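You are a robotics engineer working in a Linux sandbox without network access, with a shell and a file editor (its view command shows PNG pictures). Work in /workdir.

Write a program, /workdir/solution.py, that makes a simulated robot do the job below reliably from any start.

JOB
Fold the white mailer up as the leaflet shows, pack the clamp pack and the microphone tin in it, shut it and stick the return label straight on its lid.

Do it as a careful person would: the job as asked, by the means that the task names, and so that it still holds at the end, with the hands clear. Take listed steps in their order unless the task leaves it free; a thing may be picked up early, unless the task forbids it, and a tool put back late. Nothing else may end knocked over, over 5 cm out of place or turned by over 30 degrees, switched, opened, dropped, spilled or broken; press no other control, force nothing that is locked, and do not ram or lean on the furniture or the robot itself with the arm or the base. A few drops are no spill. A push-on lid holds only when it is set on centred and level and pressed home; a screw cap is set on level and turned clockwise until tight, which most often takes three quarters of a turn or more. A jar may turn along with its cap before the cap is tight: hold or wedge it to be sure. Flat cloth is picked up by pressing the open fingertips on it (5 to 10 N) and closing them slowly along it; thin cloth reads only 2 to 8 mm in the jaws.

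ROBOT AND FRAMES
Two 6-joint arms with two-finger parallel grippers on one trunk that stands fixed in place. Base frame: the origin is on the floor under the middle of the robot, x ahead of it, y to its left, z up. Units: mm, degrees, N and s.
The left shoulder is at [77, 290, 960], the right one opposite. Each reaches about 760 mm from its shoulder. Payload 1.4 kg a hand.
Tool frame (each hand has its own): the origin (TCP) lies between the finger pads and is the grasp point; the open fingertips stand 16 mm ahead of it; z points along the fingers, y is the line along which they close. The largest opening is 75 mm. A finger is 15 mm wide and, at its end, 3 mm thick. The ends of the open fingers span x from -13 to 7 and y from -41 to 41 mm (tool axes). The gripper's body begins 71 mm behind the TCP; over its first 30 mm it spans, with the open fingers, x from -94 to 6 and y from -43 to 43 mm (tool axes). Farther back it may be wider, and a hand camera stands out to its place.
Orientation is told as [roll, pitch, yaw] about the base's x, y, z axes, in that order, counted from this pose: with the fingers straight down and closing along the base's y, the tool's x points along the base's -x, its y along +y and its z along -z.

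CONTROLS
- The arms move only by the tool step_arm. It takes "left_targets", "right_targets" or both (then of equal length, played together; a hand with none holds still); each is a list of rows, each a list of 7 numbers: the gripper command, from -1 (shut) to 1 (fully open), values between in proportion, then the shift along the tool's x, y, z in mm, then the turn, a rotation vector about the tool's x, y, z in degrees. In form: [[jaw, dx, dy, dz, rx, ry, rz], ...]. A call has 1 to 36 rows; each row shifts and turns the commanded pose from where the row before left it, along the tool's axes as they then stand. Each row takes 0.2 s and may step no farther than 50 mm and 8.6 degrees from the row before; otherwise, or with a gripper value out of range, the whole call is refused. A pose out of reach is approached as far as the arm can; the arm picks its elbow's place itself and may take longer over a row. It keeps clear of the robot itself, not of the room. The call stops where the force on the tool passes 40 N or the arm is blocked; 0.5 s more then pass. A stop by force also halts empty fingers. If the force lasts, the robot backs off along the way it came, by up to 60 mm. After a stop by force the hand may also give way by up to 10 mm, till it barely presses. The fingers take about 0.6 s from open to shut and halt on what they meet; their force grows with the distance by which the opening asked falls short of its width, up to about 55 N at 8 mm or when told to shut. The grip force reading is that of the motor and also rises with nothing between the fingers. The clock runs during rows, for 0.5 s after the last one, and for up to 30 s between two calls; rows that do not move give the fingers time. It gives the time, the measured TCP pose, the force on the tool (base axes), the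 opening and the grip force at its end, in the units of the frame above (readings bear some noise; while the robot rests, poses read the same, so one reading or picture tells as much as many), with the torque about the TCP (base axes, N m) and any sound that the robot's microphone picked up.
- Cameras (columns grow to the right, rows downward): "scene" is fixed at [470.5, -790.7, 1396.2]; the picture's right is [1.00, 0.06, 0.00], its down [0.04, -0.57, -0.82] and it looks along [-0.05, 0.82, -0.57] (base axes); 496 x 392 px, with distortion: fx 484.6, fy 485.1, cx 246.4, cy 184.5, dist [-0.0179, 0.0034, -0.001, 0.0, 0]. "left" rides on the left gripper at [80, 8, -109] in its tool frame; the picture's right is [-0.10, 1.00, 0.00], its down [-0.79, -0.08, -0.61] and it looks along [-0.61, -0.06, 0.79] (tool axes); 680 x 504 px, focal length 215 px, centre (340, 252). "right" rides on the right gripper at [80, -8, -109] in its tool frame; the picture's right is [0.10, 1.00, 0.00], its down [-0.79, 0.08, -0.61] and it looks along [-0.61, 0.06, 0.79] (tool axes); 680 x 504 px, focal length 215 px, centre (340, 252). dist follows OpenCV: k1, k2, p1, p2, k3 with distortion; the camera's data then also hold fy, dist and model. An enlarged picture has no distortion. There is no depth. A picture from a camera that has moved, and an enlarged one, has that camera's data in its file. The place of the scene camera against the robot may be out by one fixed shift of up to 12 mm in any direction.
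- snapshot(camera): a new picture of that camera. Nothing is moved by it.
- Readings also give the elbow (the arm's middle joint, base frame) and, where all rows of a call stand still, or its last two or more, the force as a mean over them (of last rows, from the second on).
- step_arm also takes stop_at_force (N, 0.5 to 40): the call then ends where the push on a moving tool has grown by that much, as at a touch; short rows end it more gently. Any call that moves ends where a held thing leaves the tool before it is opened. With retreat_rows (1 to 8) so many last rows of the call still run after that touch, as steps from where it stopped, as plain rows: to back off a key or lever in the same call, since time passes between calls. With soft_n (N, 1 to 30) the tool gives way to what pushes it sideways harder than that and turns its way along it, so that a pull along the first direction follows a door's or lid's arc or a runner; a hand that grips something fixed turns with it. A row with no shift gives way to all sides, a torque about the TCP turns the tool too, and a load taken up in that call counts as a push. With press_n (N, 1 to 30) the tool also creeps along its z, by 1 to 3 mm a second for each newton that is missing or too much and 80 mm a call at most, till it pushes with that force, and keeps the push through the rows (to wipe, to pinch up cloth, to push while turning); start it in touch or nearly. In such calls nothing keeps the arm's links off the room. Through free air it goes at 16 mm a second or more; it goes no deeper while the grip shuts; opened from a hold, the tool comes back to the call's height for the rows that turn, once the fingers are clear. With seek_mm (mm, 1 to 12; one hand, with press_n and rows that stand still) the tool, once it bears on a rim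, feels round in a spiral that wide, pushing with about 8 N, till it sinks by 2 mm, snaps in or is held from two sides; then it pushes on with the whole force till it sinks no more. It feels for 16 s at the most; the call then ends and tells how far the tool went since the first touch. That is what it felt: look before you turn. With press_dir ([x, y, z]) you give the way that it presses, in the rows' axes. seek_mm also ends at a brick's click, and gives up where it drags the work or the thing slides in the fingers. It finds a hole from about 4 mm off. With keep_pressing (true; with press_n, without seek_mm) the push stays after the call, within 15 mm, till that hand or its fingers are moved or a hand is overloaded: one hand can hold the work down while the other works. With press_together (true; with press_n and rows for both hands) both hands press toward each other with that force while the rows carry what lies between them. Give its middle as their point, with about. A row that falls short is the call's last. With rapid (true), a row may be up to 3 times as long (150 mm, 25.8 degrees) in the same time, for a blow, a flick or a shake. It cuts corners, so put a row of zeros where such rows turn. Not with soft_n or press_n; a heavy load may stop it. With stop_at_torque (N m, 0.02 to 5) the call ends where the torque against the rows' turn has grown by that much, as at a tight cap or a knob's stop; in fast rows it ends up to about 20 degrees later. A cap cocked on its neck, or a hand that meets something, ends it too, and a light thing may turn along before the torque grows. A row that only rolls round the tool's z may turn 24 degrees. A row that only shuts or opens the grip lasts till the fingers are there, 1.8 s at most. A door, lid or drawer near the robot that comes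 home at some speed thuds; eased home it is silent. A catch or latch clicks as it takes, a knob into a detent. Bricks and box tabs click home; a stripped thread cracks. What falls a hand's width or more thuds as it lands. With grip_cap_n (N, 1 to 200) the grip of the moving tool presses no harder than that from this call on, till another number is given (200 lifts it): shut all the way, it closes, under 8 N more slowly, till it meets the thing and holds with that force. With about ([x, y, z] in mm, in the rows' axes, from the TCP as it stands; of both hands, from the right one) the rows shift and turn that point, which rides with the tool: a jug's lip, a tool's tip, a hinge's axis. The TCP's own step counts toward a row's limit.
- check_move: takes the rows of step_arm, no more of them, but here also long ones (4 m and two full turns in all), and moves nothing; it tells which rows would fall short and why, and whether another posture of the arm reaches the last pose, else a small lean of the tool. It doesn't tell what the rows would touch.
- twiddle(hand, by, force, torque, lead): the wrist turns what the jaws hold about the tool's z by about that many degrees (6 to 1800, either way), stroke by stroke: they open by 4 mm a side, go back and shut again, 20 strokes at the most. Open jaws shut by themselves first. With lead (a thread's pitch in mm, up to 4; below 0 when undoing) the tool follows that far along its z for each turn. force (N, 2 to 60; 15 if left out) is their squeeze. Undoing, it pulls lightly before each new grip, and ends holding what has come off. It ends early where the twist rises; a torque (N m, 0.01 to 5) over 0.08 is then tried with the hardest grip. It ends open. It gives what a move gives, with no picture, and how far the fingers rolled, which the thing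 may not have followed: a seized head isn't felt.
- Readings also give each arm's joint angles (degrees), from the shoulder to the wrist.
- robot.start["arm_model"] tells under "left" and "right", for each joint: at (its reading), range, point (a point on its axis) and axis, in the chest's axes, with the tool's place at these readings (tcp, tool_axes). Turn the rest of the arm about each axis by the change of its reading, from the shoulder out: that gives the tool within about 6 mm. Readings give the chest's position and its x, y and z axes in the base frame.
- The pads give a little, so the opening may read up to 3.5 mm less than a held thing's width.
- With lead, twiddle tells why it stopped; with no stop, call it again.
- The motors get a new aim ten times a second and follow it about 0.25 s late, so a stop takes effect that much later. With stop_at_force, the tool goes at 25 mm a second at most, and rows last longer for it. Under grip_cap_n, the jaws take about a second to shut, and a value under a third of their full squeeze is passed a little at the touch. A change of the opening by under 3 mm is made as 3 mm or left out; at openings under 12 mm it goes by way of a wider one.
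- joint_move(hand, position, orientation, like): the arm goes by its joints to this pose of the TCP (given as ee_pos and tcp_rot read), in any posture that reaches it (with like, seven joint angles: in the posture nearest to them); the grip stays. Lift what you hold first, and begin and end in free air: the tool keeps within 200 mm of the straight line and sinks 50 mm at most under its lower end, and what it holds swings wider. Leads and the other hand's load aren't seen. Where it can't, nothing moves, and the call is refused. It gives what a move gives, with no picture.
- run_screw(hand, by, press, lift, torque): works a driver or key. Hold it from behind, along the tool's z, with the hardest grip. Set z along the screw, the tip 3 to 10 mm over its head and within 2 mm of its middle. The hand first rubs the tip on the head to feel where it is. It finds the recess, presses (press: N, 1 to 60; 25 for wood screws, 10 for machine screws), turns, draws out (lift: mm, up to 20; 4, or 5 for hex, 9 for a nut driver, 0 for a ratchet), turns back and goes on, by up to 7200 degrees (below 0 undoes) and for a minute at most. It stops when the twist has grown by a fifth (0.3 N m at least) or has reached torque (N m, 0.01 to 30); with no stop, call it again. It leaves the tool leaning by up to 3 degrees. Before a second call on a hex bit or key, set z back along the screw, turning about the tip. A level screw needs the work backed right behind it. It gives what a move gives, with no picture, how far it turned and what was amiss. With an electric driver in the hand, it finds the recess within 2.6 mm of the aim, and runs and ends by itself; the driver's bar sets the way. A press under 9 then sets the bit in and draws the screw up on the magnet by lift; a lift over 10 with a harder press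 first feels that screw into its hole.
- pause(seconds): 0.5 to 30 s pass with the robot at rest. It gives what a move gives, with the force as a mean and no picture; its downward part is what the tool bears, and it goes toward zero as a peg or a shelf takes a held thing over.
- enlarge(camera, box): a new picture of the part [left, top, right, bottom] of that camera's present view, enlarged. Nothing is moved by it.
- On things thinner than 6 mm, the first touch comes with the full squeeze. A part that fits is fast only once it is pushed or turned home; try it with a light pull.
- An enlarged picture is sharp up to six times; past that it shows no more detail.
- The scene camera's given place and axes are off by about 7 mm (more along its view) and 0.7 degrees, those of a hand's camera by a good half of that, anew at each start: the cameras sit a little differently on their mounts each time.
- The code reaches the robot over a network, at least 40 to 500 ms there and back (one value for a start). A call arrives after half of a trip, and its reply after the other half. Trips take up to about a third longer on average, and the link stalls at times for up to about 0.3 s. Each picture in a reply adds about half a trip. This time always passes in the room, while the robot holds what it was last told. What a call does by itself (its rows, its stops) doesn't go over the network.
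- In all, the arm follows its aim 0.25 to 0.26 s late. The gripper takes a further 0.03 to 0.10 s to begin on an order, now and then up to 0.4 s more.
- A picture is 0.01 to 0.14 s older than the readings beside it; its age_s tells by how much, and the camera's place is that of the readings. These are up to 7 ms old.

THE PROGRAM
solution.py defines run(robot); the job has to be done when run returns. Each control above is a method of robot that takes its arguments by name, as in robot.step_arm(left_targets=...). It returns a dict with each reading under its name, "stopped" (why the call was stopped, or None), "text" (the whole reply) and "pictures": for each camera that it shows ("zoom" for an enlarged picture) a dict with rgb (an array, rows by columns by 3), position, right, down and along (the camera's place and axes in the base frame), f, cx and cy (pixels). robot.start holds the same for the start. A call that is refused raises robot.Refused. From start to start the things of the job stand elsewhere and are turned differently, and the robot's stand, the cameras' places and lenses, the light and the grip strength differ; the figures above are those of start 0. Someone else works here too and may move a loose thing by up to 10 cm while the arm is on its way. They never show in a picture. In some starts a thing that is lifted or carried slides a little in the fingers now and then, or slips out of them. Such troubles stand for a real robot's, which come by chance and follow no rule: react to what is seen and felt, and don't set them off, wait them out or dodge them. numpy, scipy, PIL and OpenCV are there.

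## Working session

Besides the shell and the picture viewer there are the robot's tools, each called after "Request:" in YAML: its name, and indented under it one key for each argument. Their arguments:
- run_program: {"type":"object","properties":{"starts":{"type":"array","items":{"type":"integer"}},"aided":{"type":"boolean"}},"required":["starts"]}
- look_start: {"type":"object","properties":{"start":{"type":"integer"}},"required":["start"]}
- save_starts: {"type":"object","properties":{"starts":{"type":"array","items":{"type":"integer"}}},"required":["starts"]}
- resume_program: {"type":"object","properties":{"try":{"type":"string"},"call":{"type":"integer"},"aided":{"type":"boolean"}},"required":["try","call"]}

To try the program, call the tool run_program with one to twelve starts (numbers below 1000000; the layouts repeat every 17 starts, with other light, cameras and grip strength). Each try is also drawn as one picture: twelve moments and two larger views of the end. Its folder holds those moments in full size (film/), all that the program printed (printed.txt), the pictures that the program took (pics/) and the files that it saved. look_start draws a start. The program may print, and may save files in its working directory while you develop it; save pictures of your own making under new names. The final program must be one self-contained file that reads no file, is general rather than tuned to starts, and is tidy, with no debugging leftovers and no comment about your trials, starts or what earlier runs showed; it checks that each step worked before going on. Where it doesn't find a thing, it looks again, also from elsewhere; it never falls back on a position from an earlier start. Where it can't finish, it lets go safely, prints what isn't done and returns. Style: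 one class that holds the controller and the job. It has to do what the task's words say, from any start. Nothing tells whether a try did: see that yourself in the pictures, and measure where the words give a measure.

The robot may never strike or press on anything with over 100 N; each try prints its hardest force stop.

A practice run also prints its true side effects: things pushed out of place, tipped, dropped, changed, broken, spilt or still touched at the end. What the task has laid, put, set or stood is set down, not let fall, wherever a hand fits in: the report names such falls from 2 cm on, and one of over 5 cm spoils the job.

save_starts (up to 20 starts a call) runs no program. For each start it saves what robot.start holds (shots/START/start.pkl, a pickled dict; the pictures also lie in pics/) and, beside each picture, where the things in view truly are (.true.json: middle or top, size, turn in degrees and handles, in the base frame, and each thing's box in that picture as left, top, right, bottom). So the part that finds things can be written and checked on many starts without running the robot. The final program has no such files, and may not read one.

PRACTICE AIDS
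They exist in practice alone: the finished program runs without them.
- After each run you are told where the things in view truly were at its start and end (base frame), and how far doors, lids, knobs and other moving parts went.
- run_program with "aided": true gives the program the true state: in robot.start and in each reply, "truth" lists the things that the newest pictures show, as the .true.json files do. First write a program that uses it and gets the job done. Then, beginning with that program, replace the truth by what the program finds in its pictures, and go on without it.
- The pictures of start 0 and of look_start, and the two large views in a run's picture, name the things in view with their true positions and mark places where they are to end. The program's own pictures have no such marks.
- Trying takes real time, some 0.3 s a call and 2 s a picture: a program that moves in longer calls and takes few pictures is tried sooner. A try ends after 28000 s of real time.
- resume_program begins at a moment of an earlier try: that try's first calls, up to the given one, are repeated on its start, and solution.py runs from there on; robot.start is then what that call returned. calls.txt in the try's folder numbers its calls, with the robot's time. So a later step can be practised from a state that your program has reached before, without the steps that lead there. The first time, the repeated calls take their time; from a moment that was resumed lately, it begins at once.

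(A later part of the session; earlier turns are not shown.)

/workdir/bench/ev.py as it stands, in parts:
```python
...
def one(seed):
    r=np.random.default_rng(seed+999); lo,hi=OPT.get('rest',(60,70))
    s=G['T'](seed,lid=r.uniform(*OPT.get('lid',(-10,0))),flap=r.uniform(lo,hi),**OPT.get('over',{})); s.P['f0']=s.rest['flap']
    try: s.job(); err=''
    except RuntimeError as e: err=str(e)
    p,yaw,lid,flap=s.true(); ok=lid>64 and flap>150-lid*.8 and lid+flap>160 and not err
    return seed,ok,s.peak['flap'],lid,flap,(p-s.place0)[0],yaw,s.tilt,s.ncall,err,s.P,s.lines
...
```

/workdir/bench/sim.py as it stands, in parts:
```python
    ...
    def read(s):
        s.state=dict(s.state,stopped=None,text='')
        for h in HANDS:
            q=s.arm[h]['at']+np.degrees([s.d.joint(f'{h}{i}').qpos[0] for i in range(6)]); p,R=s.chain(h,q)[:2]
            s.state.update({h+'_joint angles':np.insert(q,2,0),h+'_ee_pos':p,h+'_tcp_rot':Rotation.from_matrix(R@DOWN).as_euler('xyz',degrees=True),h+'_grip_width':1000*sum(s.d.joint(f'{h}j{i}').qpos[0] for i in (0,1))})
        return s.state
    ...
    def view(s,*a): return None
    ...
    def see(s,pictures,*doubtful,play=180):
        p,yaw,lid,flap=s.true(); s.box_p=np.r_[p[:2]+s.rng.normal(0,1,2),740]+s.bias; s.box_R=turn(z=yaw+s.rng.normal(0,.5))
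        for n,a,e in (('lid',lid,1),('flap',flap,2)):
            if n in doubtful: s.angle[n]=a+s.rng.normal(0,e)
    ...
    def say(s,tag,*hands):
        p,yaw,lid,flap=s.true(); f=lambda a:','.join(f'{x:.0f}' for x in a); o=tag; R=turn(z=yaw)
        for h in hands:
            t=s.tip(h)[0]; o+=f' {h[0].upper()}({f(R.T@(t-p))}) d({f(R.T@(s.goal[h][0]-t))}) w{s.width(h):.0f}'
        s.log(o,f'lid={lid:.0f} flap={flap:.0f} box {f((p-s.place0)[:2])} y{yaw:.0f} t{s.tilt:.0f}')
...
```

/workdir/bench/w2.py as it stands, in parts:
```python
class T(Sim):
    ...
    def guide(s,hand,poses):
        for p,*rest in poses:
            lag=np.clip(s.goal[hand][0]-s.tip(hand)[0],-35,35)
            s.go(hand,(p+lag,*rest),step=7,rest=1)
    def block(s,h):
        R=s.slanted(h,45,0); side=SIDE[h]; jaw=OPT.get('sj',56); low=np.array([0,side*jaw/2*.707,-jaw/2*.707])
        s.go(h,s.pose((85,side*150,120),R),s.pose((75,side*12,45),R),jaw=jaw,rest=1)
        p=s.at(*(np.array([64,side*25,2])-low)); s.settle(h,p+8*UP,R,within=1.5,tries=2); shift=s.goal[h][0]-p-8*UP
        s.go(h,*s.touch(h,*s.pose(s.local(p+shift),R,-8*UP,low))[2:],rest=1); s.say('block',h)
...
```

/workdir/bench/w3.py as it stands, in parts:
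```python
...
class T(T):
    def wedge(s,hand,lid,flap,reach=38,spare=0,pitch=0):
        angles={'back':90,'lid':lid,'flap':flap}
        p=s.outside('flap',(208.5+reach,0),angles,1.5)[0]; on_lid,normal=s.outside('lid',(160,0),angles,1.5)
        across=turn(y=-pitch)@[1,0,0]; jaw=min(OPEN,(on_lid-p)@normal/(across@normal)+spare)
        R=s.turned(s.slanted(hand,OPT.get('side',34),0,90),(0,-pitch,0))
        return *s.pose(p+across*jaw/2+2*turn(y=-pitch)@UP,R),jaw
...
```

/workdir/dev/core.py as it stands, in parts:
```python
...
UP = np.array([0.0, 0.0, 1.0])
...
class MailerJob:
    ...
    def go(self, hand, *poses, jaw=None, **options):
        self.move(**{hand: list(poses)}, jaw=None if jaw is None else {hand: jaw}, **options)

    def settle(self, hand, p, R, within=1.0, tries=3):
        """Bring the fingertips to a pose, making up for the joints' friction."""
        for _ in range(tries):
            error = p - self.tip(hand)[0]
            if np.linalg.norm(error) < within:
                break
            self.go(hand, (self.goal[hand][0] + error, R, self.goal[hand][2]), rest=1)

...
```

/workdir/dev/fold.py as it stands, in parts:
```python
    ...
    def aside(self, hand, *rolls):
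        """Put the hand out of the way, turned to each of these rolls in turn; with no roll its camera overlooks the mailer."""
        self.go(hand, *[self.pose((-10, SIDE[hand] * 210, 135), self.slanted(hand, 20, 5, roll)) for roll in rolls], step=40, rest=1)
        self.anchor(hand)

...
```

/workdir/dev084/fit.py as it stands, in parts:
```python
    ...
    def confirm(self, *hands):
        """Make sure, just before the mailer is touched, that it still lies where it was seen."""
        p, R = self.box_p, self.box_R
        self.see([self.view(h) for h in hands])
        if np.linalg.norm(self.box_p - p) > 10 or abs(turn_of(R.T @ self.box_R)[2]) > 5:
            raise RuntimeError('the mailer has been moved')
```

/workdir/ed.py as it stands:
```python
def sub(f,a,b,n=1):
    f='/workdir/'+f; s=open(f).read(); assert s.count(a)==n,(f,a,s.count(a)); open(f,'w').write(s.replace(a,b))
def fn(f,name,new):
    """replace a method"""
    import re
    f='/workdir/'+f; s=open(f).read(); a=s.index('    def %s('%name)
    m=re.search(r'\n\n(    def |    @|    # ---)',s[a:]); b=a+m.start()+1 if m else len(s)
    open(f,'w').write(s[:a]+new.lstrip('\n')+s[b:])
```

```bash
cd /workdir; cat bench/sim.py; cat dev/fit.py
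```

```text
# My own rough MuJoCo model of the folded mailer and the soft arms, for designing the shut step offline.
import pickle,numpy as np,mujoco,os,sys
def load(dirname='dev',extra=''):
    G={}; exec(''.join(open(f'/workdir/{dirname}/'+f).read() for f in ('core.py','see.py','fit.py','things.py','fold.py','job.py'))+extra,G); return G
from scipy.spatial.transform import Rotation
START=pickle.load(open('/workdir/shots/0/start.pkl','rb')); S=lambda a:' '.join(f'{x:.6f}' for x in np.ravel(a))
def make(G):
  turn,turn_of,HANDS,TIP,DOWN,PANELS=[G[k] for k in ('turn','turn_of','HANDS','TIP','DOWN','PANELS')]
  class Sim(G['MailerJob']):
    verbose=False
    def __init__(s,seed,lid=0,flap=45,place=(388,42),**over):
        class Rb: start=START; Refused=KeyError
        super().__init__(Rb); s.state={k:v for k,v in START.items() if k!='pictures'}; r=s.rng=np.random.default_rng(seed)
        s.P=P=dict(mu=r.uniform(.4,1),table=r.uniform(.25,.4),card=r.uniform(.3,.6),mass=r.uniform(.08,.14),M=r.uniform(.10,.23),ratio=r.uniform(.85,1.15),fric=r.uniform(.8,2),E=r.uniform(.9,1.1),k=r.uniform(.9,1.1)); P.update(over)
        s.box_p=np.r_[place+r.uniform(-8,8,2),740.]; s.box_R=turn(z=r.uniform(-3,3)); s.bias=np.r_[r.normal(0,1.5,2),0]
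        s.angle.update({k:90 for k in PANELS if k!='base'}); s.angle.update(lid=lid,flap=flap); s.ncall=0; s.lines=[]; s.frames_=[]
        meshes='';arms='';act=''
        for n,(g,ds) in enumerate([(g,ds) for g in (1,-1) for ds in ((0,26),(26,71))]):
            meshes+=f'<mesh name="f{n}" vertex="{S(np.array([(x,g*t*np.interp(d,[0,26,71],[3,7,23]),16-d) for d in ds for x in (7,-4-d*.98) for t in (0,1)])/1000)}"/>'
        for n,k,pts in (('flap','flap',None),):
            meshes+=f'<mesh name="flap" vertex="{S(np.array([(u-208.5,v,z) for u,v in PANELS[k][3] for z in (-1.5,1.5)])/1000)}"/>'
        for g in (1,-1): meshes+=f'<mesh name="w{g}" vertex="{S(np.array([(u-108.6,g*(71.4+t),v-71.7) for u,v in PANELS["left wing"][3] for t in (-1.5,1.5)])/1000)}"/>'
        for h in HANDS:
            a=s.arm[h]; o=''; err=r.normal(0,1.2,3)
            for i in range(6):
                o+=f'<body gravcomp="1"><inertial pos="{S(a["point"][i]/1000)}" mass=".05" diaginertia="1e-4 1e-4 1e-4"/><joint name="{h}{i}" pos="{S(a["point"][i]/1000)}" axis="{S(a["axis"][i])}" armature="{[.1,.1,.1,.01,.01,.01][i]}" damping="{[6,6,6,.7,.7,.7][i]}" frictionloss="{P["fric"]*[.25,.77,.35,.055,.055,.055][i]}" solreffriction=".004 1" solimpfriction=".999 .9999 .001"/>'
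                act+=f'<position joint="{h}{i}" kp="{G["STIFFNESS"][i]*P["k"]}"/>'
            cl=f'contype="1" conaffinity="6" priority="2" friction="{P["mu"]} .003 .0001" condim="4" rgba=".2 .2 .2 1"'
            o+=f'<body name="{h}" gravcomp="1" pos="{S((a["tcp"]+err)/1000)}" quat="{S(Rotation.from_matrix(a["tool"]).as_quat()[[3,0,1,2]])}"><geom type="box" pos="-.044 0 -.07" size=".05 .045 .014" mass=".05" {cl}/>'
            for k,g in enumerate((1,-1)):
                o+=f'<body gravcomp="1"><joint name="{h}j{k}" type="slide" axis="0 {g} 0" armature="1" damping="150"/>'+''.join(f'<geom type="mesh" mesh="f{2*k+j}" mass=".01" {cl}/>' for j in (0,1))+'</body>'
                act+=f'<position joint="{h}j{k}" kp="9000" forcerange="-30 30"/>'
            arms+=o+'</body>'*7
        c=f'friction="{P["card"]} .001 .0001" contype="2" conaffinity="11"'; c2=c.replace('contype="2" conaffinity="11"','contype="4" conaffinity="3"')
        bx=lambda p,h,m=0,cc=c:f'<geom type="box" pos="{S(np.array(p)/1000)}" size="{S(np.array(h)/1000)}" mass="{m}" {cc}/>'
        body=bx((0,0,1.5),(53,85,1.5),P['mass']-.014)+bx((-51.4,0,31),(1.5,80.8,28.1))+bx((51.4,0,29),(1.5,80.8,26))+''.join(bx((0,g*80,31),(50,5,29)) for g in (1,-1))
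        lidb=f'<body pos=".0514 0 .0587" euler="0 -90 0"><joint name="lid" axis="0 -1 0" damping=".002" armature="1e-5"/>'+bx((50,0,0),(50,73.1,1.5),.008,c2)+''.join(f'<geom type="mesh" mesh="w{g}" mass=".0015" {c2.replace("conaffinity=\"3\"","conaffinity=\"1\"").replace("contype=\"4\"","contype=\"0\"")}/>' for g in (1,-1))+f'<body><inertial pos="0 0 0" mass="1e-5" diaginertia="1e-8 1e-8 1e-8"/><body pos=".1 0 0"><joint name="flap" axis="0 -1 0" damping=".002" armature="1e-5"/><geom type="mesh" mesh="flap" mass=".003" {c2}/></body></body></body>'
        xml=f'''<mujoco><option timestep=".002" integrator="implicitfast" cone="elliptic" impratio="10" noslip_iterations="2"/><default><geom solref=".005 1" solimp=".95 .99 .001"/></default><asset>{meshes}</asset><worldbody><geom type="plane" size="2 2 .1" pos="0 0 .74" priority="1" friction="{P["table"]} .001 .0001" contype="8" conaffinity="3"/>
        <body name="box" pos="{S(s.box_p/1000)}" euler="0 0 {turn_of(s.box_R)[2]}"><freejoint/>{body}{lidb}</body>{arms}</worldbody><actuator>{act}</actuator></mujoco>'''
        m=s.m=mujoco.MjModel.from_xml_string(xml); d=s.d=mujoco.MjData(m); s.place0=s.box_p.copy()
        s.rest={'lid':lid,'flap':flap}; s.peak=dict(s.rest); s.qc={}; s.cmd={}; s.jc={}
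        for n in s.rest: d.joint(n).qpos=np.radians(s.rest[n])
        for k,h in enumerate(HANDS):
            p,R=s.pose((-10,G['SIDE'][h]*210,135),s.slanted(h,20,5,0))[:2]; q0=s.arm[h]['at'].copy(); q0[1:4]=60,70,30; q0[5]=0
            q=s.qc[h]=s.solve(h,p-R@TIP,R,q0)[0]; s.cmd[h]=s.command[h]=(p-R@TIP,R); s.goal[h]=s.full((p,R)); s.jaw[h]=s.jc[h]=30
            for i in range(6): d.joint(f'{h}{i}').qpos=d.ctrl[8*k+i]=np.radians(q-s.arm[h]['at'])[i]
            for i in range(2): d.joint(f'{h}j{i}').qpos=d.ctrl[8*k+6+i]=.015
        s.run_(d.ctrl.copy(),.2); s.read(); s.box_p=s.box_p+s.bias; s.tilt=0
    def run_(s,ctrl,T):
        m,d=s.m,s.d; c0=d.ctrl.copy(); n=int(T/.01)
        for i in range(n):
            d.ctrl[:]=c0+(ctrl-c0)*(i+1)/n
            for name,My,Es in (('lid',s.P['M']*.91*s.P['ratio'],([0,7,30,43,53],[13.7,14,21,23,37])),('flap',s.P['M']*.85,([0,7,17,30,44,62,82,103],[13.7,14,26,35,47,48,52,67]))):
                j=m.joint(name); a=np.degrees(d.qpos[j.qposadr[0]]); E=s.P['E']*np.interp(abs(s.rest[name]),*Es); s.peak[name]=max(s.peak[name],a)
                if abs(a-s.rest[name])>E: s.rest[name]+=.3*np.sign(a-s.rest[name])*(abs(a-s.rest[name])-E)
                m.jnt_stiffness[j.id]=My/np.radians(E); m.qpos_spring[j.qposadr[0]]=np.radians(s.rest[name])
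            mujoco.mj_step(m,d,5)
        s.tilt=max(getattr(s,'tilt',0),np.degrees(np.arccos(min(1,d.body('box').xmat[8]))))
    def read(s):
        s.state=dict(s.state,stopped=None,text='')
        for h in HANDS:
            q=s.arm[h]['at']+np.degrees([s.d.joint(f'{h}{i}').qpos[0] for i in range(6)]); p,R=s.chain(h,q)[:2]
            s.state.update({h+'_joint angles':np.insert(q,2,0),h+'_ee_pos':p,h+'_tcp_rot':Rotation.from_matrix(R@DOWN).as_euler('xyz',degrees=True),h+'_grip_width':1000*sum(s.d.joint(f'{h}j{i}').qpos[0] for i in (0,1))})
        return s.state
    def call(s,control,**k):
        s.ncall+=1
        if control!='step_arm': return dict(s.state,text='')
        n=max(len(k.get(h+'_targets',[])) for h in HANDS)
        for i in range(n):
            c=s.d.ctrl.copy()
            for j,h in enumerate(HANDS):
                if h+'_targets' in k:
                    row=k[h+'_targets'][i]; p,R=s.cmd[h]; s.cmd[h]=(p+R@row[1:4],R@turn(*row[4:])); s.qc[h]=s.solve(h,*s.cmd[h],s.qc[h])[0]
                    c[8*j:8*j+6]=np.radians(s.qc[h]-s.arm[h]['at']); c[8*j+6:8*j+8]=(row[0]+1)*37.5/2000
            s.run_(c,.2)
        s.run_(s.d.ctrl.copy(),.3); return s.read()
    def true(s):
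        b=s.d.body('box'); R=b.xmat.reshape(3,3)
        return b.xpos*1000,np.degrees(np.arctan2(R[1,0],R[0,0])),*[np.degrees(s.d.joint(n).qpos[0]) for n in ('lid','flap')]
    def view(s,*a): return None
    def place_for(s,*a,**k): return s.box_p
    def see(s,pictures,*doubtful,play=180):
        p,yaw,lid,flap=s.true(); s.box_p=np.r_[p[:2]+s.rng.normal(0,1,2),740]+s.bias; s.box_R=turn(z=yaw+s.rng.normal(0,.5))
        for n,a,e in (('lid',lid,1),('flap',flap,2)):
            if n in doubtful: s.angle[n]=a+s.rng.normal(0,e)
    def log(s,*a): s.lines.append(' '.join(map(str,a)))
    def say(s,tag,*hands):
        p,yaw,lid,flap=s.true(); f=lambda a:','.join(f'{x:.0f}' for x in a); o=tag; R=turn(z=yaw)
        for h in hands:
            t=s.tip(h)[0]; o+=f' {h[0].upper()}({f(R.T@(t-p))}) d({f(R.T@(s.goal[h][0]-t))}) w{s.width(h):.0f}'
        s.log(o,f'lid={lid:.0f} flap={flap:.0f} box {f((p-s.place0)[:2])} y{yaw:.0f} t{s.tilt:.0f}')
  return Sim

    # ---------------------------------------------------------------- the mailer as it is folded

    def hangs_on(self, panel, other):
        return panel is not None and (panel == other or self.hangs_on(PANELS[panel][0], other))

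    def frame(self, panel, angles):
        """The turn and shift that take a panel of the flat blank to its place at these crease angles."""
        parent, crease, out, _ = PANELS[panel]
        if parent is None:
            return np.eye(3), np.zeros(3)
        R, t = self.frame(parent, angles)
        M, c = turn(*(angles.get(panel, 0) * np.cross(np.r_[out, 0], UP))), np.r_[crease, CARD / 2]
        return R @ M, t + R @ (c - M @ c)

    def blank_edges(self):
        """Points on the panels' edges: place, outward normal, panel, and the panel whose crease it is (0 for a cut edge)."""
        rows = []
        for k, (name, panel) in enumerate(PANELS.items()):
            for p, n in zip(*self.rim_points(np.array(panel[3]), 5)):
                creases = [j for j, (other, (parent, at, out, _)) in enumerate(PANELS.items())
                           if name in (other, parent) and abs(n @ out) > 0.9 and abs((p - at) @ out) < 2]
                rows.append((np.r_[p, CARD / 2], np.r_[n, 0], k, creases[0] if creases else 0))
        return [np.array(column) for column in zip(*rows)]

    def frames(self, angles):
        """The turns and shifts that take the panels of the flat blank to their places in the room."""
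        turns, shifts = zip(*[self.frame(panel, angles) for panel in PANELS])
        return self.box_R @ np.array(turns), np.array(shifts) @ self.box_R.T + self.box_p

    def edges(self, picture, angles):
        """The edges of the faces that a picture should show: places, directions across them, weights and panels."""
        flat, normal, panel, crease = self.rim
        turns, shifts = self.frames(angles)
        bend = np.radians([angles[name] for name in PANELS])[crease]
        P, out = np.einsum('nij,nj->ni', turns[panel], flat) + shifts[panel], np.einsum('nij,nj->ni', turns[panel], normal)
        face, ray = turns[panel, :, 2], P - picture['p']
        ray /= np.linalg.norm(ray, axis=1)[:, None]
        shown = ((crease == 0) | (np.abs(bend) > 0.5)) & (ray @ picture['R'][:, 2] > 0.2)
        for k, (M, t, (_, _, _, outline)) in enumerate(zip(turns, shifts, PANELS.values())):
            eye, Q = (picture['p'] - t) @ M - CARD / 2 * UP, (P - 2 * out - t) @ M - CARD / 2 * UP
            pierced = Q[:, :2] + (eye[:2] - Q[:, :2]) * (Q[:, 2:] / (Q[:, 2:] - eye[2]))
            sides = (np.roll(outline, -1, 0) - outline) @ [[0, -1], [1, 0]]
            shown &= ~((Q[:, 2] * np.sign(eye[2]) < -0.3) & (pierced @ sides.T < (sides * outline).sum(1)).all(1))
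        toward = -np.sign((face * ray).sum(1))[:, None] * CARD / 2
        P = P + toward * (face - out * np.tan(np.clip(bend, -1.6, 1.6) / 2)[:, None])
        across = np.cross(np.cross(face, out), ray)
        weight = np.linalg.norm(across, axis=1) + 1e-9
        across *= (np.sign((across * out).sum(1)) / weight)[:, None]
        weight *= np.minimum(np.abs((face * ray).sum(1)) / 0.3, 1)
        return P[shown], across[shown], weight[shown], panel[shown]

    def contrast(self, picture, P, across, reach):
        """How much each edge point looks like an edge of card at each offset across it, and whether it is in sight."""
        offsets = np.arange(-reach - 1.5, reach + 1.51, 0.5)
        strip = self.sample(picture['tones'], self.project(picture, P[:, None] + offsets[:, None] * across[:, None]))
        level, card, dark = np.moveaxis(np.nan_to_num(strip), 2, 0)
        step = np.abs(np.nan_to_num(strip[:, 1:-5, 0] - strip[:, 5:-1, 0]))
        middle = len(offsets) // 2
        sight = np.isfinite(strip[:, middle, 0]) * (1 - dark[:, middle - 4])
        return offsets[3:-3], step / (step + 0.15) * card[:, :-6] * (1 - dark[:, 6:]), sight

    def agreement(self, pictures, angles, ignored=()):
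        """The sum of the evidence for the edges that the pictures should show, and the number of those."""
        total = count = 0
        for picture in pictures:
            P, across, weight, panel = self.edges(picture, angles)
            if len(P):
                _, edge, sight = self.contrast(picture, P, across, 1.5)
                weight = weight * sight * ~np.isin(panel, ignored)
                total, count = total + weight @ (edge.max(1) - 0.35), count + weight.sum()
        return total, count

    def refine(self, pictures, reaches, loose, ignored):
        """Fit the mailer's place and creases, and the cameras' poses within their play, to the edges in the pictures."""
        names = list(PANELS)
        doubt = np.r_[30, 30, 15, [20 if name in loose else 3 for name in names], ([2.5] * 3 + [0.6] * 3) * len(pictures)]
        moved = np.zeros(len(doubt))
        for reach in reaches:
            turns, shifts = self.frames(self.angle)
            rows, misses, weights = [np.zeros((0, len(doubt)))], [[]], [[]]
            for i, picture in enumerate(pictures):
                P, across, weight, panel = self.edges(picture, self.angle)
                if not len(P):
                    continue
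                offsets, edge, _ = self.contrast(picture, P, across, reach)
                peak = (edge >= np.roll(edge, 1, 1)) & (edge >= np.roll(edge, -1, 1)) & (np.abs(offsets) < reach)
                edge = edge * peak * np.exp(-0.5 * (offsets / reach) ** 2)
                J = np.zeros((len(P), len(doubt)))
                J[:, :2], J[:, 2] = across[:, :2], np.radians(np.cross(P - self.box_p, across)[:, 2])
                for k, (_, crease, out, _) in enumerate(PANELS.values()):
                    moment = np.cross(P - turns[k] @ np.r_[crease, CARD / 2] - shifts[k], across)
                    J[:, 3 + k] = np.radians(moment @ turns[k] @ np.cross(np.r_[out, 0], UP)) * self.carries[k, panel]
                J[:, 3 + len(names) + 6 * i:][:, :6] = -np.c_[across, np.radians(np.cross(P - picture['p'], across))]
                rows.append(J)
                misses.append(offsets[edge.argmax(1)])
                weights.append(weight * np.maximum(edge.max(1) - 0.2, 0) * ~np.isin(panel, ignored))
            J, miss, weight, step = np.vstack(rows), np.concatenate(misses), np.concatenate(weights), 0 * moved
            for scale in (reach, reach / 2, reach / 4, reach / 4):
                w = weight / (1 + ((miss - J @ step) / scale) ** 2) / max(1, reach / 2) ** 2
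                step = np.linalg.solve(J.T @ (J * w[:, None]) + np.diag(doubt ** -2), J.T @ (w * miss) - moved / doubt ** 2)
            moved += step
            self.box_p, self.box_R = self.box_p + np.r_[step[:2], 0], turn(z=step[2]) @ self.box_R
            self.angle = {name: self.angle[name] + d for name, d in zip(names, step[3:])}
            for picture, d in zip(pictures, step[3 + len(names):].reshape(-1, 6)):
                picture['p'], picture['R'] = picture['p'] + d[:3], turn(*d[3:]) @ picture['R']

    def beyond(self, panels):
        """The numbers of these panels and of all that hang on them."""
        return np.flatnonzero(self.carries[[list(PANELS).index(panel) for panel in panels]].any(0))

    def likeliest(self, pictures, angles, panels, play):
        """The best agreement with the pictures when these panels are turned by up to `play`, and the angles that give it."""
        panel, *rest = panels
        tried = [{**angles, panel: a} for a in range(-60 if 'ear' in panel else -15, 160 if panel == 'flap' else 109, 3)
                 if abs(a - angles[panel]) <= play]
        scores = np.array([self.agreement(pictures, trial, self.beyond(rest))[0] for trial in tried])
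        peaks = [k for k in np.argsort(-scores) if scores[k] == scores[max(k - 4, 0):k + 5].max()]
        if not rest:
            return scores[peaks[0]], tried[peaks[0]]
        return max((self.likeliest(pictures, tried[k], rest, play) for k in peaks[:4 if self.hangs_on(rest[0], panel) else 1]),
                   key=lambda found: found[0])

    def fit(self, pictures, doubtful, play):
        """Fit the mailer's place and the angles of the doubtful panels to the pictures; returns how well it fits."""
        known = self.angle
        self.refine(pictures, (20, 14, 10, 6, 4, 3), (), self.beyond(doubtful))
        if doubtful:
            self.angle = self.likeliest(pictures, self.angle, doubtful, play)[1]
        self.refine(pictures, (5, 3, 2, 2), doubtful, ())
        total, count = self.agreement(pictures, self.angle)
        self.angle = {**known, **{panel: self.angle[panel] for panel in ('front', 'back', *doubtful)}}
        return total / max(count, 30)

    def search(self, pictures, doubtful):
        """Poses all round the mailer's last one that put its edges between card and wood, the best first."""
        shifts = np.stack(np.meshgrid(np.arange(-130, 131, 10), np.arange(-130, 131, 10), 0), -1).reshape(-1, 1, 3)
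        views = [(picture, np.float32(self.tones(picture)[2]), *self.edges(picture, self.angle)) for picture in pictures]
        found = []
        for yaw in range(-48, 49, 6):
            score = np.zeros(len(shifts))
            for (picture, wood, P, across, weight, panel), (offset, worth) in product(views, ((-6, -2), (6, 1))):
                if len(P):
                    places = (P + offset * across - self.box_p) @ turn(z=yaw).T + self.box_p + shifts
                    seen = np.nan_to_num(self.sample(wood, self.project(picture, places)), nan=0.5)
                    score += worth * seen @ (weight * ~np.isin(panel, self.beyond(doubtful)))
            found.append((score.max(), self.box_p + shifts[score.argmax(), 0], turn(z=yaw) @ self.box_R))
        return [pose[1:] for pose in sorted(found, key=lambda pose: -pose[0])[:4]]

    def look_at(self, hand, points, margin):
        """A picture that is enlarged to these points and a margin round them, as far as they are in view."""
        view = dict(self.lens[hand])
        view['p'], view['R'] = self.camera(hand)
        size = view['size']
        uv = np.clip(self.project(view, np.vstack([points + margin * way for way in np.r_[np.eye(3), -np.eye(3)]])), 0, size)
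        half = size / 2 * np.clip((np.ptp(uv, axis=0) / size).max(), 0.2, 1)
        middle = np.clip((uv.min(0) + uv.max(0)) / 2, half, size - half)
        return self.look(hand, np.r_[middle - half, middle + half])

    def view(self, hand, margin=20.0):
        """A picture of the mailer, with its brightness and how much each pixel looks like card and like a gripper."""
        corners = [np.c_[panel[3], np.zeros(len(panel[3]))] @ R.T + t for panel, R, t in zip(PANELS.values(), *self.frames(self.angle))]
        picture = self.look_at(hand, np.vstack(corners), margin)
        rgb = self.tones(picture)[0]
        cool, bright = np.clip(((rgb[..., 2] + 0.02) / (rgb[..., 0] + 0.02) - 0.55) / 0.2, 0, 1), np.clip((rgb[..., 0] - 0.2) / 0.08, 0, 1)
        picture['tones'] = np.dstack([np.log(rgb[..., 2] + 0.1), cool * bright, cv2.erode(cool * (1 - bright), np.ones((5, 5)))])
        return picture

    def see(self, pictures, *doubtful, play=180):
        """Take the mailer's place and the angles of the doubtful panels from these views, or else from wider ones."""
        known = self.box_p, self.box_R, self.angle

        def trial(views, box_p, box_R):
            self.box_p, self.box_R, self.angle = box_p, box_R, known[2]
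            outcome = self.fit([dict(view) for view in views], doubtful, play), self.box_p, self.box_R, self.angle
            self.box_p, self.box_R, self.angle = known
            return outcome

        best = trial(pictures, *known[:2])
        if best[0] < 0.2:
            self.log('   poor fit %.2f' % best[0])
            wide = [self.view(h, 150) for h in HANDS if any(picture['camera'] == h for picture in pictures)]
            other = max((trial(wide, *pose) for pose in self.search(wide, doubtful)), key=lambda outcome: outcome[0])
            best = other if other[0] > best[0] + 0.05 else best
        self.quality = best[0]  # dev
        if best[0] < 0.06:
            raise RuntimeError('the mailer does not look as it should')
        self.box_p, self.box_R, self.angle = best[1:]

    def confirm(self, *hands):
        """Make sure, just before the mailer is touched, that it still lies where it was seen."""
        p, R = self.box_p, self.box_R
        self.see([self.view(h) for h in hands])
        if np.linalg.norm(self.box_p - p) > 10 or abs(turn_of(R.T @ self.box_R)[2]) > 5:
            raise RuntimeError('the mailer has been moved')
```

```bash
cd /workdir; cat dev/devtools.py; cat mk.py; sed -n '/def fold_flap/,$p' dev083/fold.py | head -90; sed -n '/def over_flap/,/def fold_up/p' dev083/job.py
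```

```text
import pickle, base64, zlib, time
np.set_printoptions(precision=1, suppress=True, linewidth=200)
SHORT={'front':'F','back':'B','lid':'lid','flap':'flap','left front ear':'LFe','right front ear':'RFe','left back ear':'LBe','right back ear':'RBe','left outer':'Lo','right outer':'Ro','left top':'Lt','right top':'Rt','left inner':'Li','right inner':'Ri','left wing':'Lw','right wing':'Rw'}
HIST=[]; SEES=[]; MATCHES=[]; SNAP={}; PICS=[]; LINES=[]
def plain(k): return k.replace('white mailer ','').replace(' wall top',' top').replace(' wall','').replace('tuck ','').replace('lid wing','wing')
class Dev(MailerJob):
    quality=0
    def __init__(s, robot):
        s.ncall=0; s.tag=''; s.known={}
        class W:
            def __getattr__(w, n):
                a=getattr(robot,n)
                if n in ('start','Refused'): return a
                def f(**k):
                    s.ncall+=1; r=a(**k)
                    if r.get('truth') is not None: s.truth=r['truth']
                    for line in r['text'].split('\n'):
                        if n!='check_move' and any(x in line for x in ('sound','heard','click','stopped','reach','thud')): s.log('   !',s.ncall,line[:130])
                    return r
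                return f
        st=dict(robot.start)
        if 'arm_model' not in st or 'left' not in st.get('pictures',{}) or st['time']>0:
            s.robot=W(); s.state=st; s.truth=st.get('truth'); return
        super().__init__(W()); s.truth=st.get('truth')
    def log(s,*a): LINES.append(' '.join(str(x) for x in a))
    def on_look(s, camera, picture, reply):
        pic={k:v for k,v in picture.items() if k!='rgb'}; pic['jpg']=cv2.imencode('.jpg',picture['rgb'][...,::-1],[cv2.IMWRITE_JPEG_QUALITY,96,cv2.IMWRITE_JPEG_SAMPLING_FACTOR,cv2.IMWRITE_JPEG_SAMPLING_FACTOR_444])[1]
        import sys as _s; f=_s._getframe(); names=[]
        while f: names.append(f.f_code.co_name); f=f.f_back
        s.tag=' '.join([n for n in names if n not in ('on_look','look','look_at','view','<listcomp>','<genexpr>')][:2][::-1])
        PICS.append(dict(tag=s.tag,call=s.ncall,cam=camera,pic=pic,truth=reply.get('truth'),box=(s.box_p,s.box_R),tips={h:s.tip(h) for h in HANDS},jaw={h:s.state[h+'_grip_width'] for h in HANDS},q={h:s.joints(h) for h in HANDS},ang=dict(s.angle),gauge=getattr(s,'gauge',None),grips=list(s.grips)))
    def move(s,*a,**k):
        try: super().move(*a,**k)
        finally:
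            s.snap(); HIST.append(dict(call=s.ncall,r=None,cmd=dict(s.command),goal=dict(s.goal),state={k:v for k,v in s.state.items() if k not in ('pictures','truth')}))
    def T(s): return {plain(t['name']):t for t in s.truth or []}
    def ang(s):
        T=s.T(); o=' '.join(f"{v}={T[k]['now']:.0f}" for k,v in SHORT.items() if k in T and abs(T[k]['now'])>0.6)
        if 'white mailer' in T: c,y,t=s.true_box(); c=s.local(c); o+=f" |box {c[0]:.0f},{c[1]:.0f},{c[2]:.0f} y{(y-turn_of(s.box_R)[2]+90)%180-90:.0f} t{t}"
        return o
    def say(s, tag, *hands):
        o=f'{s.ncall:3d} {tag}'
        for h in hands:
            f=lambda a,d=0:','.join(f'{x:.{d}f}' for x in a); t=s.local(s.tip(h)[0])
            o+=f" {h[0].upper()}({f(t)}) d({f(s.local(s.goal[h][0])-t)}) r({f(s.box_R.T@turn_of(s.goal[h][1]@s.tip(h)[1].T))}) F({f(s.box_R.T@s.force(h))}) w{s.state[h+'_grip_width']:.0f}"
        if tag[0]=='>': o+=f' @{s.box_p[0]:.0f},{s.box_p[1]:.0f},{turn_of(s.box_R)[2]:.0f}'
        s.log(o,s.ang()); s.snap()
    def zoom(s, P, half, cam='scene'): return s.look_at(cam,P,half) if cam!='scene' else s.look('scene')
    def gauged(s,p): g=getattr(s,'gauge',(0,A(0,0,0))); return turn(z=g[0])@np.array(p,float)+g[1]
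    def true_box(s):
        m=s.T()['white mailer']; return s.gauged(m['centre']),m['yaw']+90+getattr(s,'gauge',(0,))[0],m['tilt']
    def calibrate(s):
        super().calibrate(); T={}
        for p in PICS[-3:]: T.update({t['name']:t for t in p['truth'] or []})
        if 'white mailer' in T:
            m=T['white mailer']; d=(turn_of(s.box_R)[2]-m['yaw']-90+90)%180-90; s.gauge=(d,np.r_[(s.box_p-turn(z=d)@np.array(m['centre']))[:2],0]); s.log('gauge %.1f'%d,s.box_p[:2]-m['centre'][:2])
        s.roomz=zlib.compress(np.clip(s.room,-99,99).astype(np.int8).tobytes()); s.snap()
    def gather(s,n):
        T={}
        for p in PICS[-n:]: T.update({plain(t['name']):t for t in p['truth'] or []})
        s.truth=list(T.values()) or s.truth
    def see(s,pictures,*doubtful,play=180):
        n=len(pictures); SEES.append(dict(pics=list(range(len(PICS)-n,len(PICS))),doubt=doubtful,play=play,box=(s.box_p,s.box_R),ang=dict(s.angle))); s.gather(n); p0=s.box_p
        try: super().see(pictures,*doubtful,play=play)
        finally:
            T=s.T(); e=''
            if 'white mailer' in T: c,y,t=s.true_box(); c=s.local(c); e=f"err {c[0]:.0f},{c[1]:.0f},{(y-turn_of(s.box_R)[2]+90)%180-90:.0f}"
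            s.log(f"{s.ncall:3d}   see q{s.quality:.2f} moved {np.linalg.norm(s.box_p-p0):.0f} {e}",' '.join(f"{SHORT[k]}={s.angle[k]:.0f}"+(f"/{T[k]['now']:.0f}" if k in T else '') for k in doubtful)); s.snap()
    def match(s,picture,name,*a):
        r=super().match(picture,name,*a); k=[i for i,p in enumerate(PICS) if p['pic']['p'] is picture['p']]
        MATCHES.append((k[-1] if k else None,name,a,r)); t=k and {t['name']:t for t in PICS[k[-1]]['truth'] or []}.get(name)
        if t: s.log(f"{s.ncall:3d}   match {name} {r[0]:.2f} err",s.box_R.T@(r[1]-s.gauged(t['centre'])),'true yaw %.0f tilt %.0f'%(t['yaw']+s.gauge[0]-turn_of(s.box_R)[2],t['tilt']))
        return r
    def force(s,h): return np.array(s.state[h+'_ft_force'])
    def snap(s):
        d={k:v for k,v in s.__dict__.items() if k not in ('robot','state','truth','views','room','roomz','rim','carries')}
        d['grips']={h:getattr(b,'__name__','by_ear') for h,b in s.grips.items()}
        d['state']={k:v for k,v in s.state.items() if k not in ('pictures','truth','arm_model')}
        SNAP[s.ncall]=(zlib.compress(pickle.dumps(d)),getattr(s,'roomz',None))
    def restore(s,mark):
        d,s.roomz=mark; s.__dict__.update(pickle.loads(zlib.decompress(d))); s.views=[]; s.rim=s.blank_edges(); s.carries=np.array([[s.hangs_on(b,a) for b in PANELS] for a in PANELS])
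        s.grips={h:getattr(s,b) for h,b in s.grips.items()}
        if s.roomz: s.room=np.frombuffer(zlib.decompress(s.roomz),np.int8).reshape(MAP.shape[:2]).astype(float)
def run(robot):
    s=Dev(robot)
    try:
        if MARK: s.restore(pickle.loads(base64.b64decode(MARK)))
        experiment(s)
    except Exception as e:
        import traceback; s.log('ERR',e,[f'{f.name}:{f.lineno}' for f in traceback.extract_tb(e.__traceback__)][2:])
    finally:
        pickle.dump((PICS,s.white,SEES,MATCHES),open('log.pkl','wb')); pickle.dump(SNAP,open('snap.pkl','wb')); pickle.dump((HIST,s.arm),open('hist.pkl','wb')); open('lines.txt','w').write('\n'.join(LINES)+'\n')
def sd(a): return np.sin(np.radians(a))
def cd(a): return np.cos(np.radians(a))
A=lambda *a: np.array(a,float)
import sys,base64,glob,pickle
# mk.py exp.py [run:call]
src=''.join(open('/workdir/dev/'+f).read() for f in ('core.py','see.py','fit.py','things.py','fold.py','job.py','devtools.py'))
mark=b''
if len(sys.argv)>2:
    r,c=sys.argv[2].split(':'); d=sorted(glob.glob('/workdir/runs/'+r) or glob.glob('/workdir/runs/'+r+'*'))[-1]; S=pickle.load(open(d+'/snap.pkl','rb')); mark=pickle.dumps(S[int(c)])
src+=f'\nMARK={base64.b64encode(mark).decode()!r}\n'+open(sys.argv[1]).read()
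compile(src,'solution.py','exec'); open('/workdir/solution.py','w').write(src)
    def fold_flap(self, hand):
        """Push the creased flap down till it makes a corner with the lid, and hold that corner."""
        lid, flap = self.angle['lid'], self.angle['flap']
        p, R, _, jaw = self.corner(hand, lid, flap + 8, 0, 18)
        self.go(hand, (p + self.box_R @ [-26, 0, 42], R, [], jaw), (p + 25 * UP, R), rest=1)
        self.settle(hand, p + 25 * UP, R, within=2, tries=2)
        self.go(hand, *[self.corner(hand, lid, a, a / 34, 15) for a in np.linspace(flap + 8, 98, 4)], step=10, rest=1)
        self.say('down', hand)
        self.go(hand, self.corner(hand, lid + 6, 106, 3), step=5, rest=1)
        self.settle(hand, *self.goal[hand][:2], within=3, tries=2)
        self.say('corner', hand)
        self.angle.update({'lid': lid + 6, 'flap': 106})

    def lead_in(self, hand, other):
        """Lower the lid by that corner, watching that the flap stays bent enough to pass inside the front wall."""
        for _ in range(16):
            self.see([self.view(other)], 'lid', 'flap', play=24)
            lid, flap = self.angle['lid'], self.angle['flap']
            self.say('lid', hand)
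            if lid > 66 and flap > 96:
                return
            if flap < 85:
                break
            end = min(lid + 14, 74 if flap > 110 else 42), np.clip(flap + 7, 108, FLAP_BEND + 7 * (flap > FLAP_BEND + 7))
            p, _, _, jaw = self.corner(hand, lid, flap, 0)
            shift, slack = self.goal[hand][0] - p, np.clip(self.jaw[hand] - jaw, -5, 2)
            stops = [self.corner(hand, a, b, 3, slack) for a, b in np.linspace((lid, flap), end, 4)[1:]]
            self.go(hand, *[(p + shift, *more) for p, *more in stops], step=8, rest=2)
            self.angle['lid'], self.angle['flap'] = end
        raise RuntimeError('the flap does not go into the mailer')

    def press_lid(self, hand, other):
        """Take the lid over from the other hand and press it home."""
        R = self.slanted(hand, 30, 8)

        def on_lid(angle):
            return self.outside('lid', (108.6 + 50, SIDE[hand] * 42), {'back': 90, 'lid': angle}, 2)[0]

        place = on_lid(self.angle['lid'])
        self.go(hand, self.pose(place + [0, SIDE[hand] * 20, 60], R), *self.touch(hand, *self.pose(place, R, -4 * UP)), jaw=0, rest=1)
        self.say('taken', hand)
        p, R1 = self.tip(other)[0], self.goal[other][1]
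        self.go(other, (p - 15 * R1[:, 2], R1, [], 45), (p - 60 * R1[:, 2] + 20 * UP, R1), step=10)
        self.say('out', other)
        for press in (6, 10, 15):
            self.go(hand, self.pose(on_lid(90), R, -press * UP), step=5, rest=2)
            self.say('press', hand)
        self.lift(hand, 120)
        self.angle.update({'lid': 90, 'flap': 88})
    def over_flap(self):
        """Hold the mailer with the left hand and bring the right one above the upright lid; returns its pose."""
        self.steady('left', self.by_rim, self.place_for(388, 42, back=100, left=100, right=100))
        self.go('left', self.by_rim('left', 90, 6))
        self.aside('right', 80)
        high = self.pose((40, -130, 225), self.slanted('right', 40, 0, 90))
        self.go('right', high)
        return high

    def crease_flap(self):
        high = self.over_flap()
        self.crease('right', self.by_flap, 92)
        self.angle['flap'] = 45
        self.go('right', high)

    def shut(self):
        self.over_flap()
        self.fold_flap('right')
        self.release('left')
        self.aside('left', 80, 0)
        self.lead_in('right', 'left')
        self.press_lid('left', 'right')

    def fold_up(self):
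```

```bash
cd /workdir
python3 - <<'E'
from ed import *
import re
s=open('bench/sim.py').read()
s=s.replace("c[8*j+6:8*j+8]=(row[0]+1)*37.5/2000","w=(row[0]+1)*37.5; dw=w-s.jc[h]; s.jc[h]+=dw if abs(dw)>=3 else 3*np.sign(dw)*(abs(dw)>1.5); c[8*j+6:8*j+8]=s.jc[h]/2000")
s=s.replace("    def view(s,*a): return None","    def view(s,*a): return None\n    def confirm(s,*a): pass")
open('bench/sim.py','w').write(s)
s=open('bench/ev.py').read()
s=s.replace("ok=lid>64 and flap>150-lid*.8 and lid+flap>160 and not err","ok=lid>OPT.get('need',64) and flap>150-lid*.8 and lid+flap>160 and not err")
open('bench/ev.py','w').write(s)
E
cat > bench/w4.py <<'E'
exec(open('w3.py').read())
class T(T):
    def job(s):
        O=OPT.get
        if O('stop'): s.block('left')
        h='right'; s.aside(h,80); s.see([],'lid','flap'); a,f=s.angle['lid'],s.angle['flap']; rb=O('rb',38); F=O('F',112); p0=O('p0',-15); k=O('k',1)
        p,R,_,jaw=s.wedge(h,a,f,rb,14)
        s.go(h,(p+[0,-120,25],R),(p+25*UP,R),jaw=jaw); s.settle(h,p+15*UP,R,within=2); s.say('over',h)
        for A,B,sp,pp in [(a,f,14,0),(a+2,f+14,16,0),(a+5,92,16,0),(a+6,104,16,p0/2),(a+7,F,14,p0),(a+8,F,0,p0)]:
            s.guide(h,[s.wedge(h,A,B,rb,sp,pp)]); s.say('%d %d'%(A,B),h)
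        a=a+8; frame=s.box_p,s.box_R; jaw=s.jaw[h]
        for A in (12,20,28,36,43,49,54,58,62,66,70,72,74):
            s.see([],'lid','flap'); s.box_p,s.box_R=frame
            if s.angle['lid']>O('end',64) and s.angle['flap']>96: break
            if O('fb',1) and A>40 and s.angle['flap']<O('lo',107): jaw-=3
            if O('fb',1) and s.angle['flap']>O('hi',123): jaw+=3
            s.guide(h,[(*s.wedge(h,A,F,rb,0,p0+k*(A-a))[:3],jaw)]); s.say('%d'%A,h)
        s.see([],'lid','flap')
E
cd bench; for o in "p0=-15" "p0=-15 stop=1" "p0=-24" "p0=-24 stop=1" "p0=-20 rb=33" "p0=-20 rb=33 stop=1"; do echo "== $o"; python3 ev.py w4.py 30 '[]' $o nb=3; done
```

```text
== p0=-15
bad 12 ok0 peak 117 lid 80 flap 77 dx 18 yaw -2 tilt 0 n24  mu 0.55 M 0.15
bad 19 ok0 peak 121 lid 64 flap 106 dx 5 yaw -2 tilt 0 n20  mu 0.65 M 0.14
bad 22 ok0 peak 132 lid 57 flap 111 dx 5 yaw -6 tilt 8 n28  mu 0.62 M 0.16
in 25/30, good 25; peak [114. 120. 123. 126.] dx [-4.  4. 11.] tilt 5.0 calls 20.0
== p0=-15 stop=1
bad 12 ok0 peak 117 lid 64 flap 105 dx 2 yaw -0 tilt 0 n22  mu 0.55 M 0.15
bad 19 ok0 peak 121 lid 64 flap 106 dx 5 yaw -2 tilt 0 n23  mu 0.65 M 0.14
bad 22 ok0 peak 132 lid 57 flap 111 dx 5 yaw -6 tilt 8 n31  mu 0.62 M 0.16
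in 26/30, good 26; peak [114. 120. 123. 126.] dx [-6.  2.  7.] tilt 4.0 calls 23.0
== p0=-24
bad 4 ok0 peak 92 lid -2 flap 90 dx 0 yaw -0 tilt 0 n9 a pose is out of reach mu 0.97 M 0.18
bad 5 ok0 peak 93 lid -3 flap 93 dx 0 yaw -2 tilt 0 n9 a pose is out of reach mu 0.88 M 0.11
bad 6 ok0 peak 88 lid -4 flap 87 dx -1 yaw 2 tilt 0 n8 a pose is out of reach mu 0.72 M 0.23
in 11/30, good 11; peak [114. 119. 121. 123.] dx [-3.  4.  9.] tilt 1.0 calls 20.0
== p0=-24 stop=1
bad 4 ok0 peak 91 lid -1 flap 90 dx -3 yaw 1 tilt 0 n12 a pose is out of reach mu 0.97 M 0.18
bad 5 ok0 peak 93 lid -0 flap 93 dx -5 yaw -0 tilt 0 n13 a pose is out of reach mu 0.88 M 0.11
bad 6 ok0 peak 89 lid -4 flap 88 dx -6 yaw 4 tilt 0 n12 a pose is out of reach mu 0.72 M 0.23
in 10/30, good 10; peak [114. 117. 120. 123.] dx [-4.  2.  7.] tilt 1.0 calls 23.0
== p0=-20 rb=33
bad 5 ok0 peak 92 lid -3 flap 92 dx 0 yaw -1 tilt 0 n9 a pose is out of reach mu 0.88 M 0.11
bad 13 ok0 peak 96 lid -1 flap 95 dx 0 yaw 2 tilt 0 n9 a pose is out of reach mu 0.92 M 0.11
bad 15 ok0 peak 85 lid -0 flap 83 dx -0 yaw 2 tilt 0 n9 a pose is out of reach mu 0.82 M 0.17
in 22/30, good 21; peak [113. 119. 123. 128.] dx [-5.  4. 10.] tilt 5.0 calls 20.0
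== p0=-20 rb=33 stop=1
bad 8 ok0 peak 120 lid 64 flap 108 dx 1 yaw -3 tilt 0 n23  mu 0.60 M 0.21
bad 13 ok0 peak 96 lid 1 flap 95 dx 0 yaw 2 tilt 0 n12 a pose is out of reach mu 0.92 M 0.11
bad 15 ok0 peak 85 lid -0 flap 83 dx -0 yaw 2 tilt 0 n12 a pose is out of reach mu 0.82 M 0.17
in 24/30, good 23; peak [113. 118. 125. 129.] dx [-7.  1.  7.] tilt 4.0 calls 24.0
```

```bash
cd /workdir/bench; python3 ev.py w4.py 0 '[12,22,3]' p0=-15 nb=3
```

```text
-- 12 {'mu': 0.55, 'table': 0.39, 'card': 0.36, 'mass': 0.09, 'M': 0.15, 'ratio': 0.92, 'fric': 1.6, 'E': 0.92, 'k': 1.08, 'f0': 65.63}
over R(56,0,198) d(-2,0,-3) w49 lid=-7 flap=66 box -0,-0 y0 t0
-7 64 R(55,-1,179) d(-1,1,-0) w49 lid=-6 flap=70 box -0,-0 y0 t0
-5 78 R(50,-1,171) d(-1,1,2) w55 lid=-4 flap=81 box 0,-0 y0 t0
-2 92 R(43,-1,164) d(-1,2,0) w55 lid=-1 flap=88 box 0,-0 y0 t0
-1 104 R(42,2,160) d(-2,-0,-10) w55 lid=0 flap=89 box 0,-0 y0 t0
0 112 R(36,2,145) d(2,-2,-14) w53 lid=3 flap=103 box 0,0 y-0 t0
0 112 R(30,2,136) d(3,-4,-8) w39 lid=5 flap=117 box 0,0 y-0 t0
12 R(17,2,136) d(2,-5,-7) w39 lid=13 flap=112 box 0,0 y-0 t0
20 R(5,2,131) d(2,-7,-6) w39 lid=22 flap=110 box 0,0 y-0 t0
28 R(-5,2,124) d(2,-9,-5) w39 lid=30 flap=109 box 0,0 y-0 t0
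36 R(-14,2,116) d(-1,-9,-5) w39 lid=38 flap=108 box 4,-2 y-1 t0
43 R(-22,2,107) d(-3,-7,-3) w39 lid=46 flap=107 box 4,-4 y-1 t0
49 R(-29,1,100) d(-2,-5,-3) w39 lid=52 flap=103 box 4,-4 y-1 t0
54 R(-35,1,101) d(-2,-5,-9) w39 lid=54 flap=95 box 6,-3 y-2 t0
58 R(-42,1,91) d(-3,-7,-12) w36 lid=62 flap=90 box 12,-1 y-2 t0
62 R(-44,1,84) d(-3,-8,-12) w33 lid=67 flap=89 box 12,-1 y-2 t0
66 R(-48,1,77) d(-2,-9,-12) w30 lid=73 flap=84 box 13,-2 y-2 t0
70 R(-50,1,73) d(-3,-9,-13) w27 lid=76 flap=83 box 15,-2 y-2 t0
72 R(-51,1,71) d(-4,-10,-15) w24 lid=78 flap=81 box 16,-2 y-2 t0
74 R(-52,1,69) d(-5,-11,-18) w21 lid=80 flap=77 box 18,-2 y-2 t0
-- 22 {'mu': 0.62, 'table': 0.28, 'card': 0.33, 'mass': 0.12, 'M': 0.16, 'ratio': 1.15, 'fric': 1.82, 'E': 1.07, 'k': 0.91, 'f0': 60.81}
over R(60,1,198) d(-2,0,-4) w48 lid=-6 flap=61 box 0,-0 y-3 t0
-6 59 R(59,-0,181) d(-1,1,-1) w48 lid=-6 flap=65 box 0,-0 y-3 t0
-4 73 R(54,-0,173) d(-1,2,1) w54 lid=-3 flap=78 box 0,-0 y-3 t0
-1 92 R(48,-0,165) d(-2,2,-2) w57 lid=1 flap=89 box 0,0 y-3 t0
0 104 R(46,1,163) d(-2,-1,-16) w54 lid=1 flap=88 box 0,4 y-3 t0
0 112 R(40,1,148) d(2,-5,-23) w54 lid=5 flap=105 box 0,4 y-3 t0
1 112 R(33,0,136) d(5,-9,-17) w39 lid=4 flap=124 box -0,4 y-3 t0
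12 R(28,-1,128) d(-2,-11,-9) w39 lid=4 flap=132 box -0,4 y-3 t0
20 R(20,-2,128) d(-8,-7,-5) w42 lid=8 flap=129 box -3,-1 y-3 t0
28 R(13,-2,124) d(-10,-5,-5) w46 lid=13 flap=123 box -11,-0 y-3 t0
36 R(4,-2,117) d(-9,-3,-6) w49 lid=20 flap=116 box -11,1 y-3 t0
43 R(-4,-2,110) d(-9,-4,-8) w50 lid=28 flap=109 box -11,4 y-3 t0
49 R(-9,-2,104) d(-8,-6,-11) w50 lid=34 flap=110 box -10,4 y-3 t0
54 R(-13,-3,99) d(-7,-6,-17) w50 lid=39 flap=110 box -10,4 y-3 t1
58 R(-16,-2,93) d(-9,-9,-21) w50 lid=44 flap=110 box -7,5 y-4 t1
62 R(-19,-3,87) d(-11,-12,-26) w50 lid=49 flap=110 box -5,6 y-3 t1
66 R(-21,-4,80) d(-14,-14,-32) w50 lid=54 flap=110 box -4,6 y-4 t2
70 R(-24,-5,75) d(-18,-14,-41) w50 lid=57 flap=110 box -1,4 y-5 t3
72 R(-29,-5,74) d(-21,-14,-48) w50 lid=57 flap=111 box 3,2 y-5 t6
74 R(-32,-4,73) d(-23,-12,-52) w50 lid=57 flap=111 box 5,1 y-6 t8
-- 3 {'mu': 0.45, 'table': 0.29, 'card': 0.54, 'mass': 0.11, 'M': 0.11, 'ratio': 0.98, 'fric': 1.37, 'E': 0.93, 'k': 1.05, 'f0': 63.57}
over R(57,1,197) d(-1,0,-2) w49 lid=-6 flap=64 box 0,0 y0 t0
-6 63 R(56,0,181) d(-1,1,-1) w49 lid=-5 flap=67 box 0,0 y0 t0
-4 77 R(50,1,171) d(-1,1,1) w55 lid=-2 flap=81 box 0,0 y0 t0
-1 92 R(44,1,164) d(-1,1,-1) w55 lid=1 flap=89 box 0,-0 y0 t0
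0 104 R(42,2,158) d(-1,-1,-10) w55 lid=2 flap=92 box 0,-0 y0 t0
0 112 R(37,2,144) d(2,-2,-13) w52 lid=5 flap=106 box 0,0 y-0 t0
1 112 R(32,2,134) d(2,-3,-6) w39 lid=3 flap=121 box 0,0 y-0 t0
12 R(23,2,134) d(-3,-4,-3) w42 lid=9 flap=119 box 0,0 y-0 t0
20 R(12,2,130) d(-5,-3,-1) w42 lid=17 flap=117 box -3,-2 y-0 t0
28 R(2,1,124) d(-5,-2,-1) w42 lid=25 flap=117 box -5,-2 y-0 t0
36 R(-7,1,116) d(-4,-1,-1) w42 lid=33 flap=116 box -5,-2 y-0 t0
43 R(-14,2,108) d(-3,-1,-1) w42 lid=41 flap=116 box -5,-2 y-1 t0
49 R(-19,2,102) d(-3,-1,-2) w42 lid=46 flap=115 box -4,-1 y-1 t0
54 R(-22,2,101) d(-3,-3,-9) w42 lid=48 flap=114 box -4,0 y-1 t0
58 R(-30,1,91) d(-3,-7,-11) w42 lid=57 flap=109 box 1,2 y-1 t0
62 R(-34,1,83) d(-3,-9,-12) w42 lid=63 flap=106 box 4,-0 y-1 t0
66 R(-36,1,79) d(-3,-9,-13) w39 lid=67 flap=106 box 5,-1 y-1 t0
bad 12 ok0 peak 117 lid 80 flap 77 dx 18 yaw -2 tilt 0 n24  mu 0.55 M 0.15
bad 22 ok0 peak 132 lid 57 flap 111 dx 5 yaw -6 tilt 8 n28  mu 0.62 M 0.16
in 1/3, good 1; peak [122. 122. 122. 122.] dx [5. 5. 5.] tilt 0.0 calls 20.0
```

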